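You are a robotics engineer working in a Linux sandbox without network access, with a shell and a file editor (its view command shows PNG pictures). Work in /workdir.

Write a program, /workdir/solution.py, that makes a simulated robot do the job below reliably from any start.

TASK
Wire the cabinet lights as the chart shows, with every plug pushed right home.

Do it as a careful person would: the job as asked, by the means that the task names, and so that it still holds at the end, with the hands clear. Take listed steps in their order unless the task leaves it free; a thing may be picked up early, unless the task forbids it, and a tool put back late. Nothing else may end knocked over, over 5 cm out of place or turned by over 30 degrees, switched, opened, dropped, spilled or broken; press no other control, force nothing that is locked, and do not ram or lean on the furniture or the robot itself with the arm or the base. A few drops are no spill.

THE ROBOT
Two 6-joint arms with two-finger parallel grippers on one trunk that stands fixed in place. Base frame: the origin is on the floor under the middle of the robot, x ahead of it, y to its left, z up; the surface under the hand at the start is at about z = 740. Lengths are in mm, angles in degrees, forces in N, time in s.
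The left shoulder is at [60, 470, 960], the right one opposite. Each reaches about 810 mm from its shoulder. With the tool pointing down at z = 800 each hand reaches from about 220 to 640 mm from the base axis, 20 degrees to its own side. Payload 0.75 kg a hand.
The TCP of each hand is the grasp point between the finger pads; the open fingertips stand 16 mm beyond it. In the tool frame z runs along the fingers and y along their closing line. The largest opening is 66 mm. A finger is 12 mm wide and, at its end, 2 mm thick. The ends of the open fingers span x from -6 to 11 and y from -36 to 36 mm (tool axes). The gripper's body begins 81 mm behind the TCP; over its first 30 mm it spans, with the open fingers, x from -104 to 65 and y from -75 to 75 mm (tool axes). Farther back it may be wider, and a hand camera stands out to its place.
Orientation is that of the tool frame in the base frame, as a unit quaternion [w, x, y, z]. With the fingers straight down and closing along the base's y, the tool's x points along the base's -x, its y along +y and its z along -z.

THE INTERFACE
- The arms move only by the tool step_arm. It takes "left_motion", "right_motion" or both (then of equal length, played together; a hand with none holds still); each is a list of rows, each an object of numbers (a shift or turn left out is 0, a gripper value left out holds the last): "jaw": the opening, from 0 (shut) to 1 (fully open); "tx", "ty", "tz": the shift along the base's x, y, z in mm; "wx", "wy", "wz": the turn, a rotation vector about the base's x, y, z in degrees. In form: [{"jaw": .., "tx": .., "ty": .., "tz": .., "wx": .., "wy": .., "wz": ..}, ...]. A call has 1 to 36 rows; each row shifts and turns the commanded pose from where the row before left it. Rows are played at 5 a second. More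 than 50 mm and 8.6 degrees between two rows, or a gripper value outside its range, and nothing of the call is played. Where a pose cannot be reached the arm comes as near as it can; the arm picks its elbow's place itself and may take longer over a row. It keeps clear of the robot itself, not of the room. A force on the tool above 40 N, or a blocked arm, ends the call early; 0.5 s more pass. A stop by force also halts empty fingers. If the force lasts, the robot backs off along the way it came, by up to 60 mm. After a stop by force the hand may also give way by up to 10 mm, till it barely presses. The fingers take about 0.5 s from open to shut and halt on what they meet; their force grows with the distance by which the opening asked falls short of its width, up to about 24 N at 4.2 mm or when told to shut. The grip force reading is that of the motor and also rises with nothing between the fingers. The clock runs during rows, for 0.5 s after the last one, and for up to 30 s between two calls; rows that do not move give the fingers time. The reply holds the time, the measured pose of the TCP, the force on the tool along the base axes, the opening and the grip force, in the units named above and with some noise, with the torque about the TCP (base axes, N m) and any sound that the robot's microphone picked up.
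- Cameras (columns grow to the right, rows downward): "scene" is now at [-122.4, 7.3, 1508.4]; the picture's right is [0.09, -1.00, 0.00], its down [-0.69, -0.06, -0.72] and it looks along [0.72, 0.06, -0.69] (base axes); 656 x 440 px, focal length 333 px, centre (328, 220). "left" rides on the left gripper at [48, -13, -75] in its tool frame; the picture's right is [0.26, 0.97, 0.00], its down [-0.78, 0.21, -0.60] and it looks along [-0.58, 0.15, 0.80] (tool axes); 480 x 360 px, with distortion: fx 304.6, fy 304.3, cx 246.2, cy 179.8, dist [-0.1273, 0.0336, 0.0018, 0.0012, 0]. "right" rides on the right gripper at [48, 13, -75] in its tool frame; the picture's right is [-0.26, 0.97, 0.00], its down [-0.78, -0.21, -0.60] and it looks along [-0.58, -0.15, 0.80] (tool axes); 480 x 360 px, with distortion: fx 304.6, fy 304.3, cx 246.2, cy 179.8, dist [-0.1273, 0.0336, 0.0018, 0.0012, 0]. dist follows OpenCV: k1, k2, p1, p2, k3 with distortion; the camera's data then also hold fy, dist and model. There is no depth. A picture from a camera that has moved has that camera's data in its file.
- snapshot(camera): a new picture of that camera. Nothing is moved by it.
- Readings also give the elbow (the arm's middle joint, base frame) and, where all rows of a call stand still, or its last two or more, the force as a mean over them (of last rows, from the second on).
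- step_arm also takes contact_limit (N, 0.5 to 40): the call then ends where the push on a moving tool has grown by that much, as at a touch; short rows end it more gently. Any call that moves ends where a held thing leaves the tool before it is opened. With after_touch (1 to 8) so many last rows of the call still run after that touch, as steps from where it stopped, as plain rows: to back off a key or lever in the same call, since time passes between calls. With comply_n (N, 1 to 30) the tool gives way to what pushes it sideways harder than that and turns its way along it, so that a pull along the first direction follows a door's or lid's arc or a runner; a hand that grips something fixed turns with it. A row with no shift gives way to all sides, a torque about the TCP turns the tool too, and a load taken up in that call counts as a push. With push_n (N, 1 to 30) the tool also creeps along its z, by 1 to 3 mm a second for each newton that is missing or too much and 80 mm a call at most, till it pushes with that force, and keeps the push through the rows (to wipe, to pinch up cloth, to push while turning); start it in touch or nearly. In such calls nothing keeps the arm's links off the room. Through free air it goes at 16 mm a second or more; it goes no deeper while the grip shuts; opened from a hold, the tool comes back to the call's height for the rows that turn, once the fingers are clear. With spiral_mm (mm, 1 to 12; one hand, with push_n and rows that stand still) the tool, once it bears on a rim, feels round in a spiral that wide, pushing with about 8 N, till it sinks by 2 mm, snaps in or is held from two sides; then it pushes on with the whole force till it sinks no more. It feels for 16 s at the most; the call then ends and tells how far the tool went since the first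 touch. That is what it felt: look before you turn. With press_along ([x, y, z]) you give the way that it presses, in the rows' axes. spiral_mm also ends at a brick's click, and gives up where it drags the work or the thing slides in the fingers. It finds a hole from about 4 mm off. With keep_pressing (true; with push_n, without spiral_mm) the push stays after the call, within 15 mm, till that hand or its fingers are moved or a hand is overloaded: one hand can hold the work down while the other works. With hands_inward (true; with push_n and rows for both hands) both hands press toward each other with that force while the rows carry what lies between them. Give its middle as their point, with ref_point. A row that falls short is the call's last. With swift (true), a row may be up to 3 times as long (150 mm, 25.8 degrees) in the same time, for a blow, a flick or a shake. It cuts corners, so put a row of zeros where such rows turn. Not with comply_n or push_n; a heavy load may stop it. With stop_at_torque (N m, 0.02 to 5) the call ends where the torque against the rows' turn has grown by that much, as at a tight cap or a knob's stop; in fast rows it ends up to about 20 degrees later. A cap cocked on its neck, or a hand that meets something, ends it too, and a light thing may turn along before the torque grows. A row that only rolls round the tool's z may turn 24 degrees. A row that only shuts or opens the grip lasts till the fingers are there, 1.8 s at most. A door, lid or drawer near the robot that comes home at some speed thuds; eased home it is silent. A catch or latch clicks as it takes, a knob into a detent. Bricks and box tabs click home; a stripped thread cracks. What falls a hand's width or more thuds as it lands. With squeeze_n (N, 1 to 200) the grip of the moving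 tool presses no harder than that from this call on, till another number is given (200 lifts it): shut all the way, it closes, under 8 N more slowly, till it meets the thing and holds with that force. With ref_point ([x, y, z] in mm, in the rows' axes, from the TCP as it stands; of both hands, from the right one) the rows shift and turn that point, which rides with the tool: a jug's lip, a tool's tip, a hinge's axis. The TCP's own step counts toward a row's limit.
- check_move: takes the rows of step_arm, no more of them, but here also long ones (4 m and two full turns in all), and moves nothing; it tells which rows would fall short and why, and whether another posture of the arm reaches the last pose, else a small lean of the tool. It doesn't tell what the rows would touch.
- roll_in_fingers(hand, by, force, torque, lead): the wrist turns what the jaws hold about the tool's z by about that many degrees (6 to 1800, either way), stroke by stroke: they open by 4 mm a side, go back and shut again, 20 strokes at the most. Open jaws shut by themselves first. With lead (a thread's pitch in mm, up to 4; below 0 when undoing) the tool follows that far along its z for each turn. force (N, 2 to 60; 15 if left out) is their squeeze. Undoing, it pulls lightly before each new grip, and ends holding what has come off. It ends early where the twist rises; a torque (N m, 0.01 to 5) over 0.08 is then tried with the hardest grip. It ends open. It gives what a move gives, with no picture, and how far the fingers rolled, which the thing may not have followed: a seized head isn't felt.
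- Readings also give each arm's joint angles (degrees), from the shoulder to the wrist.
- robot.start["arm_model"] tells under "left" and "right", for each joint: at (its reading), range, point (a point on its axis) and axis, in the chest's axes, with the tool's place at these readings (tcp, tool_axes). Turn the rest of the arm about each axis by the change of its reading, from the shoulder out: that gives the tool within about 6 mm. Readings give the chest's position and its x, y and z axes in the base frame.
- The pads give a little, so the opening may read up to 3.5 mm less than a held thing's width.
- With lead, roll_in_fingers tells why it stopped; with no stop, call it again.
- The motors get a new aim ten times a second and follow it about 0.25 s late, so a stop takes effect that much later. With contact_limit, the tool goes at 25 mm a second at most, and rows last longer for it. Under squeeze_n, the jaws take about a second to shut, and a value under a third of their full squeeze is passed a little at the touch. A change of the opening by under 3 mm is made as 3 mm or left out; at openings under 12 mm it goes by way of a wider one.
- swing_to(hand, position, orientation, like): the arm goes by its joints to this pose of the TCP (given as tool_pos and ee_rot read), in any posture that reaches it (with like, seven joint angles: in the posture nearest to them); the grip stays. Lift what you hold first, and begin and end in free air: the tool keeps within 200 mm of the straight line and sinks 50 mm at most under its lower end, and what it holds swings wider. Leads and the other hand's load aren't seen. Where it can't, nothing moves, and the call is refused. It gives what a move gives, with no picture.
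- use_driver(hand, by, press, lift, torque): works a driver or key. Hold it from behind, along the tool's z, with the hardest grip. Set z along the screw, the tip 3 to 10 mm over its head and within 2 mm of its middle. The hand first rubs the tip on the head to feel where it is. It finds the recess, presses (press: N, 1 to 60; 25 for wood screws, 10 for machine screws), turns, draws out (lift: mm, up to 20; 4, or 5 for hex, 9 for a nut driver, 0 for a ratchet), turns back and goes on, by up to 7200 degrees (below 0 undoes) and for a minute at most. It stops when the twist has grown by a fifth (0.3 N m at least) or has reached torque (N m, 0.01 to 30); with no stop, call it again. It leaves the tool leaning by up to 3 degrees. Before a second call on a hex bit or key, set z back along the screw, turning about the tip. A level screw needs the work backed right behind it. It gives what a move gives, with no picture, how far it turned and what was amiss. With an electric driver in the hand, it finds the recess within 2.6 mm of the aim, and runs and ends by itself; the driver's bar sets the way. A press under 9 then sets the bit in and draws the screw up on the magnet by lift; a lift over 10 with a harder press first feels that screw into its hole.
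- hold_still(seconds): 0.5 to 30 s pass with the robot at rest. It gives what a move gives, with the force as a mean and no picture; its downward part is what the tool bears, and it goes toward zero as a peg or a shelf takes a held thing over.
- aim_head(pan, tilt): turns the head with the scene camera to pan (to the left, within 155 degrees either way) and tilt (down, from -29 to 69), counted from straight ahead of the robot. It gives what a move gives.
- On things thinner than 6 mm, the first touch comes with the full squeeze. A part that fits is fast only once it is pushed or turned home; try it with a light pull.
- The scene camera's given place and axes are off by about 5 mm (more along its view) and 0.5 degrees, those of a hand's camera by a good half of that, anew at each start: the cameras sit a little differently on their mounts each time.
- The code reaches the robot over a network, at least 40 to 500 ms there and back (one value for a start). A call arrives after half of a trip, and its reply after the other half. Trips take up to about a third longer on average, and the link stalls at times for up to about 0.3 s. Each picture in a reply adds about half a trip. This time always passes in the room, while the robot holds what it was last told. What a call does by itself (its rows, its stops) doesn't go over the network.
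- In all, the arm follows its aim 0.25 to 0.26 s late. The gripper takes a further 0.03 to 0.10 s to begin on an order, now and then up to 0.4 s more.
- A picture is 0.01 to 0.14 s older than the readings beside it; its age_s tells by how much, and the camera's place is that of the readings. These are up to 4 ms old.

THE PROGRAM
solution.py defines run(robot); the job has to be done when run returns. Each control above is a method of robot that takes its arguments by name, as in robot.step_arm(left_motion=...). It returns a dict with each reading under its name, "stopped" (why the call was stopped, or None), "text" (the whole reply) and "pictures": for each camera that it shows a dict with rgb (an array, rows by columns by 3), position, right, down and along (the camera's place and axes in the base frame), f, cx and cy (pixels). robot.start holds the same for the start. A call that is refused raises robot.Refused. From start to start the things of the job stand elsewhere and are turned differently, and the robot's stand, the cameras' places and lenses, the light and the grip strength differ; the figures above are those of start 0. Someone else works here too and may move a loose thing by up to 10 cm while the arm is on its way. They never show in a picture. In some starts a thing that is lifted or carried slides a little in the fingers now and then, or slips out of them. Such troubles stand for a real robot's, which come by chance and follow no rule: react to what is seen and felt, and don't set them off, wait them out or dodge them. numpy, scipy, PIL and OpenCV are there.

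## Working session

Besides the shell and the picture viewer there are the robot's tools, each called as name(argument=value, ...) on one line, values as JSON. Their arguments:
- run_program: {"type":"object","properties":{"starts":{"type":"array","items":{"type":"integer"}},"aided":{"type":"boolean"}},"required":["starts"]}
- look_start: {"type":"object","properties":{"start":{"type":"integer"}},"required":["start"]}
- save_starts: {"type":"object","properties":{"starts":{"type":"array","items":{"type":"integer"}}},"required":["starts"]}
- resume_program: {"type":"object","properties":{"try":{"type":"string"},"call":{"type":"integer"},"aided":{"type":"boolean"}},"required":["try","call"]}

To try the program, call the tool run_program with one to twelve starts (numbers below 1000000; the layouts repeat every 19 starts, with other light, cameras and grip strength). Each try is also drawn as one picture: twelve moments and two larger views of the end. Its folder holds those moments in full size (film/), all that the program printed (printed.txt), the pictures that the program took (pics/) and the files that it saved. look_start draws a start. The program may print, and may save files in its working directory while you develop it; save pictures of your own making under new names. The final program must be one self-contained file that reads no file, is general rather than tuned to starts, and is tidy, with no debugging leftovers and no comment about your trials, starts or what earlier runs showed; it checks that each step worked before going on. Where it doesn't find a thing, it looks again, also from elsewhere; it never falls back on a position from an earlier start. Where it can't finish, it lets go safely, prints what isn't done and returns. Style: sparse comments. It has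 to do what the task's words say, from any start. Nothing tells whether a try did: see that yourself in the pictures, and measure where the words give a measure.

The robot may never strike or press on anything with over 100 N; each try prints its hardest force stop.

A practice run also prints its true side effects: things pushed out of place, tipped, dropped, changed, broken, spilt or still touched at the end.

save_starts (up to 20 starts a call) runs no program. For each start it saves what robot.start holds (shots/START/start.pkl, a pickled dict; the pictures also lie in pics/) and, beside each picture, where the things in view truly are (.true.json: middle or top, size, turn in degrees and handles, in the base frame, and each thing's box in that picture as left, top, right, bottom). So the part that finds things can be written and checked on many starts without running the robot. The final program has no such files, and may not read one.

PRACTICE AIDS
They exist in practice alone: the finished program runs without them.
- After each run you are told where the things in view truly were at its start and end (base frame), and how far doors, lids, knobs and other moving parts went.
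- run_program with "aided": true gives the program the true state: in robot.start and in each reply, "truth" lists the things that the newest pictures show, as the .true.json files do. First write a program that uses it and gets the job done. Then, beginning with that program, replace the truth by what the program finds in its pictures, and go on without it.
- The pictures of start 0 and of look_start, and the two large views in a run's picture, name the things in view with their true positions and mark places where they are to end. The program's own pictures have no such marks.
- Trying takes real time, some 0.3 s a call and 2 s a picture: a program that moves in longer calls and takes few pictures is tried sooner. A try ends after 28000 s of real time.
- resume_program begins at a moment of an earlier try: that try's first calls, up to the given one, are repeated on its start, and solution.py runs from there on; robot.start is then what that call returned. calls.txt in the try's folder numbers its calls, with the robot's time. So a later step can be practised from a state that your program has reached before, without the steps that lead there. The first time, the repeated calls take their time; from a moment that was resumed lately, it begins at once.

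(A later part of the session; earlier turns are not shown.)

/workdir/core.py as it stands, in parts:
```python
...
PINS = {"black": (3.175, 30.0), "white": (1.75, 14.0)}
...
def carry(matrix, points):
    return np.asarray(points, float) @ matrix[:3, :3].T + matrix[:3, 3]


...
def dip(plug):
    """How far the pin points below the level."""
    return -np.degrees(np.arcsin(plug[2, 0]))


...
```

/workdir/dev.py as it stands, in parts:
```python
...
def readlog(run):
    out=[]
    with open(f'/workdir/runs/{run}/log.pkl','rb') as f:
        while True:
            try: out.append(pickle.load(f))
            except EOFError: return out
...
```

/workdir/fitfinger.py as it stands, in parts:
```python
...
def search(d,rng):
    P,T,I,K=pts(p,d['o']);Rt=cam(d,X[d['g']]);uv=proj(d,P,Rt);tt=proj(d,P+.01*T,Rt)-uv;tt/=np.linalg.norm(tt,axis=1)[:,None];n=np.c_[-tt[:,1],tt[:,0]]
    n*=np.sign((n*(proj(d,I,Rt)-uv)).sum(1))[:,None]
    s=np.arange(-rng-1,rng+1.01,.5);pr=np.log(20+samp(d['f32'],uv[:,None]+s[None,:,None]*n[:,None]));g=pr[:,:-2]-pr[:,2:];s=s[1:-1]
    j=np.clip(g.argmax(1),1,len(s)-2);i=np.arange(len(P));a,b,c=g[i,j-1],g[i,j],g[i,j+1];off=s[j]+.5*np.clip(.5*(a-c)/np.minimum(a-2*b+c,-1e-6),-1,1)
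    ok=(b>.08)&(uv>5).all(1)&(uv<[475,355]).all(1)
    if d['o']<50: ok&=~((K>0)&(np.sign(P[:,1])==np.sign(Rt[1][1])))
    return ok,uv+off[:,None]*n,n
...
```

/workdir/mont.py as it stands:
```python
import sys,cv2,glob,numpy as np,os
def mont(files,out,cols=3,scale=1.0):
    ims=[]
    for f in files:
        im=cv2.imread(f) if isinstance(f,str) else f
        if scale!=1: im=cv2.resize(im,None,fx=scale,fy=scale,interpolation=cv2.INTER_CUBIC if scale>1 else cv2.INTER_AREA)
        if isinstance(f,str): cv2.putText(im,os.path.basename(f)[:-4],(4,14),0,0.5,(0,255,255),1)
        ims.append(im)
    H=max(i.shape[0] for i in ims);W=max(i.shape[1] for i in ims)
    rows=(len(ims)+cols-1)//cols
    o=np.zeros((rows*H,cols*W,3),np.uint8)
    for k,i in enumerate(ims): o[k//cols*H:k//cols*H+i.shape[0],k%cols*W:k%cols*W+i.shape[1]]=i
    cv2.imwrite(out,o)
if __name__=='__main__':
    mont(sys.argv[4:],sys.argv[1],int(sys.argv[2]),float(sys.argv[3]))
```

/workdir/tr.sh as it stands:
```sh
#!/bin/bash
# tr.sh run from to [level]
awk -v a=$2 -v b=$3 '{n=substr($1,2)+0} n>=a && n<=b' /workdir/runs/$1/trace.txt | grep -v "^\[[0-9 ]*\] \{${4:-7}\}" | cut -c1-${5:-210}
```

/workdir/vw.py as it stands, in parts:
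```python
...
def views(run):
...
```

resume_program(try="009_start0", call=310, aided=true)

```text
start 0: the program ran to its end; ended at 444 s after 12 calls; force stops 2, the hardest at 40 N; side effects: cl white2 a is still touched; picture: runs/011_start0/film.png
truly, at the start (base frame, mm): black lead middle [463.0, 350.0, 761.0]; black plug middle [562.0, 390.0, 764.0], turned -90.0 degrees; black plug middle [562.0, 310.0, 764.0], turned -90.0 degrees; black lead middle [463.0, 205.0, 761.0]; black plug middle [562.0, 245.0, 764.0], turned -90.0 degrees; black plug middle [562.0, 165.0, 764.0], turned -90.0 degrees; white lead middle [463.0, 60.0, 761.0]; white plug middle [554.0, 100.0, 764.0], turned -90.0 degrees; white plug middle [554.0, 20.0, 764.0], turned -90.0 degrees; white lead middle [463.0, -85.0, 761.0]; white plug middle [554.0, -45.0, 764.0], turned -90.0 degrees; white plug middle [554.0, -125.0, 764.0], turned -90.0 degrees; white lead middle [463.0, -230.0, 761.0]; white plug middle [554.0, -190.0, 764.0], turned -90.0 degrees; white plug middle [554.0, -270.0, 764.0], turned -90.0 degrees; light panel middle [403.0, 60.0, 762.0], turned -90.0 degrees
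truly, at the end (base frame, mm): black lead middle [316.0, 275.0, 772.0]; black plug middle [316.0, 324.0, 769.0], turned 82.0 degrees; black plug middle [338.0, 243.0, 771.0], turned -90.0 degrees; black lead middle [300.0, 164.0, 769.0]; black plug middle [339.0, 210.0, 771.0], turned -90.0 degrees; black plug middle [338.0, 48.0, 771.0], turned 90.0 degrees; white lead middle [395.0, 125.0, 777.0]; white plug middle [330.0, 132.0, 771.0], turned -90.0 degrees; white plug middle [510.0, 21.0, 764.0], turned 47.0 degrees; white lead middle [463.0, -85.0, 761.0]; white plug middle [555.0, -44.0, 764.0], turned -90.0 degrees; white plug middle [555.0, -124.0, 764.0], turned -90.0 degrees; white lead middle [463.0, -230.0, 761.0]; white plug middle [555.0, -189.0, 764.0], turned -90.0 degrees; white plug middle [554.0, -269.0, 764.0], turned -90.0 degrees; light panel middle [404.0, 61.0, 762.0], turned -90.0 degrees
start 417.1 [324.9 128.1 786.7] [-33.7, 9.29, 5.13] [-11.  60.  14.] 2
F12 r2 424.0 [325.  128.4 786. ] [-17.1, -2.98, 2.75] [-11.  61.  13.] 0
F15 r4 430.8 [325.2 128.5 786.1] [-19.66, -0.87, 2.05] [-11.  61.  13.] 0
F20 r4 437.6 [325.7 128.6 786. ] [-25.59, 2.95, 2.43] [-11.  61.  13.] 0
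F22 r6 440.7 [325.7 128.1 786. ] None [-11.  61.  13.] 0 stopped in row 12 (left hand): the force on the tool passed its limit at 40 N (the reading
F24 r4 443.5 [326.6 127.6 785.4] None [-11.  61.  13.] 0 stopped in row 10 (left hand): the force on the tool passed its limit at 40 N (the reading
```

```bash
cd /workdir && cat > y17.py <<'E'
import sys
from vw import *
rows=[]
for run in sys.argv[1:]:
    L=readlog(run)
    for n,tag,kind,what,v in views(run):
        if tag!='find' or not what[1]: continue
        T=L[n][2].get('truth') or []
        b=[x for x in T if x['name']=='light panel']
        if not b: continue
        b0=[x for x in L[0][2]['truth'] if x['name']=='light panel'][0]['centre'];b=b[0]['centre']
        if np.hypot(b[0]-b0[0],b[1]-b0[1])>8: continue
        org=np.array([b[0]-63,b[1]+10,758.]);Q=[np.array(t['centre'])-org for t in T if t['name']==kind+' plug']
        for k,P,sh,cab in what[1]:
            c=carry(P,(PINS[kind][1]/2-5,0,0));d=min([np.linalg.norm((q-c)[:2]) for q in Q]+[999])
            rows.append((d<10,what[0],sh,len(cab),abs(dip(P))>1,kind[0],run[9:],n,P[:2,3].round()))
for lev in (0,24.6,-18):
    for ok in (True,False):
        R=sorted([r for r in rows if r[0]==ok and abs(r[1]-lev)<1],key=lambda r:r[2] if ok else -r[2])
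        print(lev,ok,len(R),' '.join(f"{r[5]}{r[2]:.2f}/{r[3]}{'t'*r[4]}" for r in R[:22]))
E
python y17.py 009_start{0,3,9,17,24,33}
```

```text
Traceback (most recent call last):
  File "/workdir/y17.py", line 20, in <module>
    print(lev,ok,len(R),' '.join(f"{r[5]}{r[2]:.2f}/{r[3]}{'t'*r[4]}" for r in R[:22]))
                        ~~~~~~~~^^^^^^^^^^^^^^^^^^^^^^^^^^^^^^^^^^^^^^^^^^^^^^^^^^^^^^
  File "/workdir/y17.py", line 20, in <genexpr>
    print(lev,ok,len(R),' '.join(f"{r[5]}{r[2]:.2f}/{r[3]}{'t'*r[4]}" for r in R[:22]))
                                                           ~~~^~~~~
TypeError: can't multiply sequence by non-int of type 'numpy.bool'
```

```bash
cd /workdir && sed -i 's/abs(dip(P))>1,/bool(abs(dip(P))>1),/' y17.py && python y17.py 009_start{0,3,9,17,24,33}; ./tr.sh 009_start33 314 329 5 200;./tr.sh 009_start33 252 254 5 200; ./tr.sh 009_start33 486 490 5 200
```

```text
0 True 158 b0.55/8 b0.65/79 b0.71/32 w0.71/79 w0.72/3 b0.73/21 b0.73/63 b0.73/61t w0.74/79 w0.75/59 w0.76/11 w0.76/48 w0.77/50 w0.78/78 w0.78/53 w0.78/7 w0.78/60 w0.78/78 w0.79/50 w0.79/74 w0.80/53 w0.80/56
0 False 5 w0.73/15t b0.63/46t b0.55/79 w0.52/5 w0.51/4t
24.6 True 7 w0.82/3t w0.83/3t w0.86/6 b0.88/54 w0.94/22 w0.98/3t w1.00/22t
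24.6 False 26 w0.86/18 w0.77/20t w0.74/22t w0.72/20t w0.72/31t w0.70/22t w0.66/24t w0.66/61t w0.65/11t w0.64/22 w0.63/25 w0.63/30t w0.63/22 w0.61/22 w0.61/6t w0.58/31 w0.58/3 w0.57/30t w0.56/22 w0.55/12t w0.55/6t w0.53/37
-18 True 0 
-18 False 10 w0.98/50t w0.80/21t w0.59/24 w0.54/76 w0.54/79 w0.53/22 w0.53/24 w0.52/23 w0.51/23 w0.51/23
[316 507] plugs 0.0 [ 209.7 -115.4    6.5] h-0 d-0 0.92 6 []; [ 210.2 -259.4    6.5] h-2 d-0 0.80 53 []; [ 210.2 -195.     6.5] h0 d-0 0.79 50 []; [ 210.5 -339.2    6.5] h-2 d-0 0.78 7 [];
[316 507] FIND ('white', ['splitter B', 'lamp B'], None) [ 209.7 -115.4    6.5] h-0 d-0 splitter B
[321 522]   measure [ 209.1 -113.9    6.5] h1 d-0 | err [-3.9  1.1  0.5] true d0
[324 525]   measure [ 210.2 -114.4    6.5] h1 d2 | err [-2.8  0.7  0.4] true d0
[324 525] grasp TROUBLE the plug is out of reach
[324 525] connect TROUBLE the plug is out of reach
[326 528] let_go done
[328 531] plugs 0.0 [-15.1  60.2  12.6] h-179 d-2 0.84 28 []; [ 209.7 -115.4    6.5] h-0 d0 0.80 56 [];
[328 531] plugs 24.6 [ 8.6 34.9 33.2] h-89 d18 0.55 6 [];
[328 531] plugs -18.0 [294.8  31.7 -11.5] h-81 d0 0.59 24 []; [293.5 144.8 -11.5] h91 d-0 0.54 79 [];
[328 531] FIND ('white', ['splitter B', 'lamp B'], None) [294.8  31.7 -11.5] h-81 d0 splitter B
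[253 392] plugs 0.0
[253 392] plugs 24.6 [55.1 71.9 33.2] h-25 d-5 0.61 6 []; [31.8 59.3 31.1] h162 d0 0.53 37 [];
[253 392] FIND ('white', ['splitter A'], 'lamp A') [55.1 71.9 33.2] h-25 d-5 splitter A
[489 987] plugs 0.0 [ 210.4 -259.4    6.5] h-0 d-0 0.78 53 []; [ 210.3 -339.1    6.5] h-1 d-0 0.84 6 [];
[489 987] plugs 24.6 [   8.9 -324.6   31.5] h-92 d10 0.66 61 []; [   8.6 -285.7   31.5] h92 d25 0.51 5 [];
[489 987] FIND ('white', ['splitter B'], 'lamp B') [   8.9 -324.6   31.5] h-92 d10 splitter B
```

```bash
cd /workdir && cat > y18.py <<'E'
import sys,re,numpy as np
np.set_printoptions(precision=1,suppress=True,linewidth=200)
num=lambda s:np.array(s.split(),float)
R=[]
for run in sys.argv[1:]:
    st=None
    for l in open(f'runs/{run}/trace.txt'):
        if ' FIND ' in l: kind=l.split("('")[1][0]
        m=re.search(r'\] grasp (\w+) (-?\d+) \S+ scale (\S+) \[([^\]]*)\]',l)
        if m: st=[m[1],int(m[2]),float(m[3]),num(m[4]),0]
        if 'hold_panel done' in l and st: st[4]=1
        m=re.search(r'look True held \[([^\]]*)\].* d(\S+) \| err \[([^\]]*)\] true d(\S+)',l)
        if m and st and st[4]:
            e=num(m[3]);p=np.radians(st[1]);ray=np.array([48*np.cos(p)+85*np.sin(p)+5,0,48*np.sin(p)-85*np.cos(p)])
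            e1=e+(1/st[2]-1)*ray
            R.append((kind,run[9:],l.split()[0],st[2],e[0],e[2],e1[0],e1[2],float(m[2])-float(m[4]),np.linalg.norm(num(m[1])-st[3])));st=None
for k in 'bw':
    Q=[r for r in R if r[0]==k]
    print(k,' '.join(f"({r[1]}{r[2]} s{r[3]:.3f} {r[5]:.1f}/{r[7]:.1f} p{r[8]:.0f} m{r[9]:.0f})" for r in Q))
    A=np.array([r[4:9] for r in Q if r[3]!=1]);print('  mean',A.mean(0),'sd',A.std(0))
E
python y18.py 009_start{0,9,17,24,33}
```

```text
b (0[30 s0.970 1.8/-0.7 p0 m1) (0[125 s1.000 -0.8/-0.8 p7 m2) (0[170 s1.008 -1.5/-0.9 p-1 m0) (0[214 s1.000 -1.0/-1.0 p-0 m0) (9[31 s1.019 -1.7/-0.2 p1 m0) (9[71 s1.000 0.4/0.4 p1 m0) (9[108 s1.018 -2.7/-1.3 p0 m0) (9[165 s1.012 -1.9/-0.9 p-1 m0) (17[30 s1.010 -1.0/-0.2 p0 m1) (17[75 s1.000 2.1/2.1 p2 m0) (17[132 s1.011 -1.4/-0.5 p0 m0) (17[183 s1.010 -0.7/0.1 p1 m1) (24[31 s0.970 1.4/-1.1 p-1 m0) (24[156 s1.000 -0.0/-0.0 p0 m0) (24[207 s1.019 -0.5/1.0 p1 m2) (24[249 s1.000 -0.7/-0.7 p-0 m0) (33[32 s1.017 -2.7/-1.3 p-0 m0) (33[78 s1.000 0.0/0.0 p1 m0) (33[127 s1.010 -1.2/-0.4 p-0 m0) (33[165 s1.011 -0.5/0.4 p1 m2)
  mean [-0.2 -1.  -0.5 -0.5  0.1] sd [1.4 1.3 1.5 0.7 0.7]
w (0[259 s0.975 2.4/0.4 p-1 m0) (0[336 s1.004 -0.5/-0.2 p0 m0) (0[399 s0.980 0.6/-1.1 p1 m0) (0[449 s1.016 0.3/1.5 p3 m1) (0[492 s1.003 -0.1/0.1 p1 m1) (9[242 s1.000 -1.7/-1.7 p4 m3) (9[289 s0.978 2.6/0.8 p-1 m2) (9[385 s0.991 0.7/0.1 p2 m3) (9[468 s1.008 -1.7/-1.1 p1 m0) (9[507 s1.008 -0.9/-0.3 p2 m1) (9[549 s0.992 2.2/1.5 p2 m3) (17[238 s0.992 0.5/-0.1 p-0 m0) (17[290 s0.970 1.5/-1.0 p11 m1) (17[361 s1.000 2.4/2.4 p-1 m3) (17[448 s0.970 2.7/0.6 p1 m1) (17[565 s0.986 -1.1/-2.3 p2 m3) (17[608 s0.976 2.0/0.3 p1 m0) (24[304 s0.995 0.3/-0.1 p0 m0) (24[378 s0.986 -1.6/-2.8 p1 m0) (24[422 s0.986 -1.7/-2.9 p-0 m0) (24[467 s1.011 -2.2/-1.3 p1 m0)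 (24[545 s0.993 -1.1/-1.7 p1 m0) (33[230 s1.022 -0.8/0.9 p7 m1) (33[291 s0.998 -0.0/-0.2 p-2 m2) (33[468 s1.023 -1.9/-0.4 p-0 m0)
  mean [-1.1  0.1 -0.7 -0.4  1.4] sd [1.4 1.5 1.2 1.2 2.7]
```

```bash
cd /workdir && cat > y19.py <<'E'
import sys,re,numpy as np
from dev import readlog
num=lambda s:np.array(s.split(),float)
free=[];cont=[];cnt=[]
for run in sys.argv[1:]:
    L=readlog(run);on=False
    for l in open(f'runs/{run}/trace.txt'):
        n=int(l[1:].split()[0])
        if 'hold_panel done' in l: on=True;n0=n;touch=0
        if 'TOUCH' in l: touch+=1
        if 'enter done' in l and on: cnt.append(f"{n-n0}{'t'*touch}")
        if 'enter done' in l or 'TROUBLE' in l: on=False
        m=re.search(r'look True held .* tip \[([^\]]*)\].*\| err \[([^\]]*)\]',l)
        if m and on and L[n-1][0]=='step_arm' and 'push_n' not in L[n-1][1]:
            h='left' if 'left_motion' in L[n-1][1] else 'right';f=np.array(L[n-1][2][h+'_ft_force'])
            x=num(m[1])[0]-num(m[2])[0]
            (free if x<-2 else cont).append((*f,np.linalg.norm(f)))
np.set_printoptions(precision=1,suppress=True)
for A in (free,cont): print(len(A));print(np.percentile(A,[0,2,50,98,100],axis=0).T)
print(*cnt)
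E
python y19.py 009_start{0,9,17,24,33}
```

```text
111
[[-20.   -7.4  -3.6   8.4   9.8]
 [-17.7 -10.8   1.8   9.6  13.9]
 [ -7.6  -7.4   1.3   8.8  23.3]
 [  2.4   3.    7.7  17.1  33.4]]
346
[[-20.2 -12.7  -4.4   5.8  10.8]
 [-18.  -11.2   2.7  12.8  18. ]
 [ -6.9  -5.9   2.   12.6  22.8]
 [  1.4   2.5   8.2  20.4  34.9]]
41tt 13 15 17 44t 32 25 13 15 13 13 15 13 66tt 58tt 15 15 21 15 28t 21 9 23 40t 42t 13 21 23t 21 13 23 48t 15 19t 53tt 21 21 21 11 32t 15 19t 15
```

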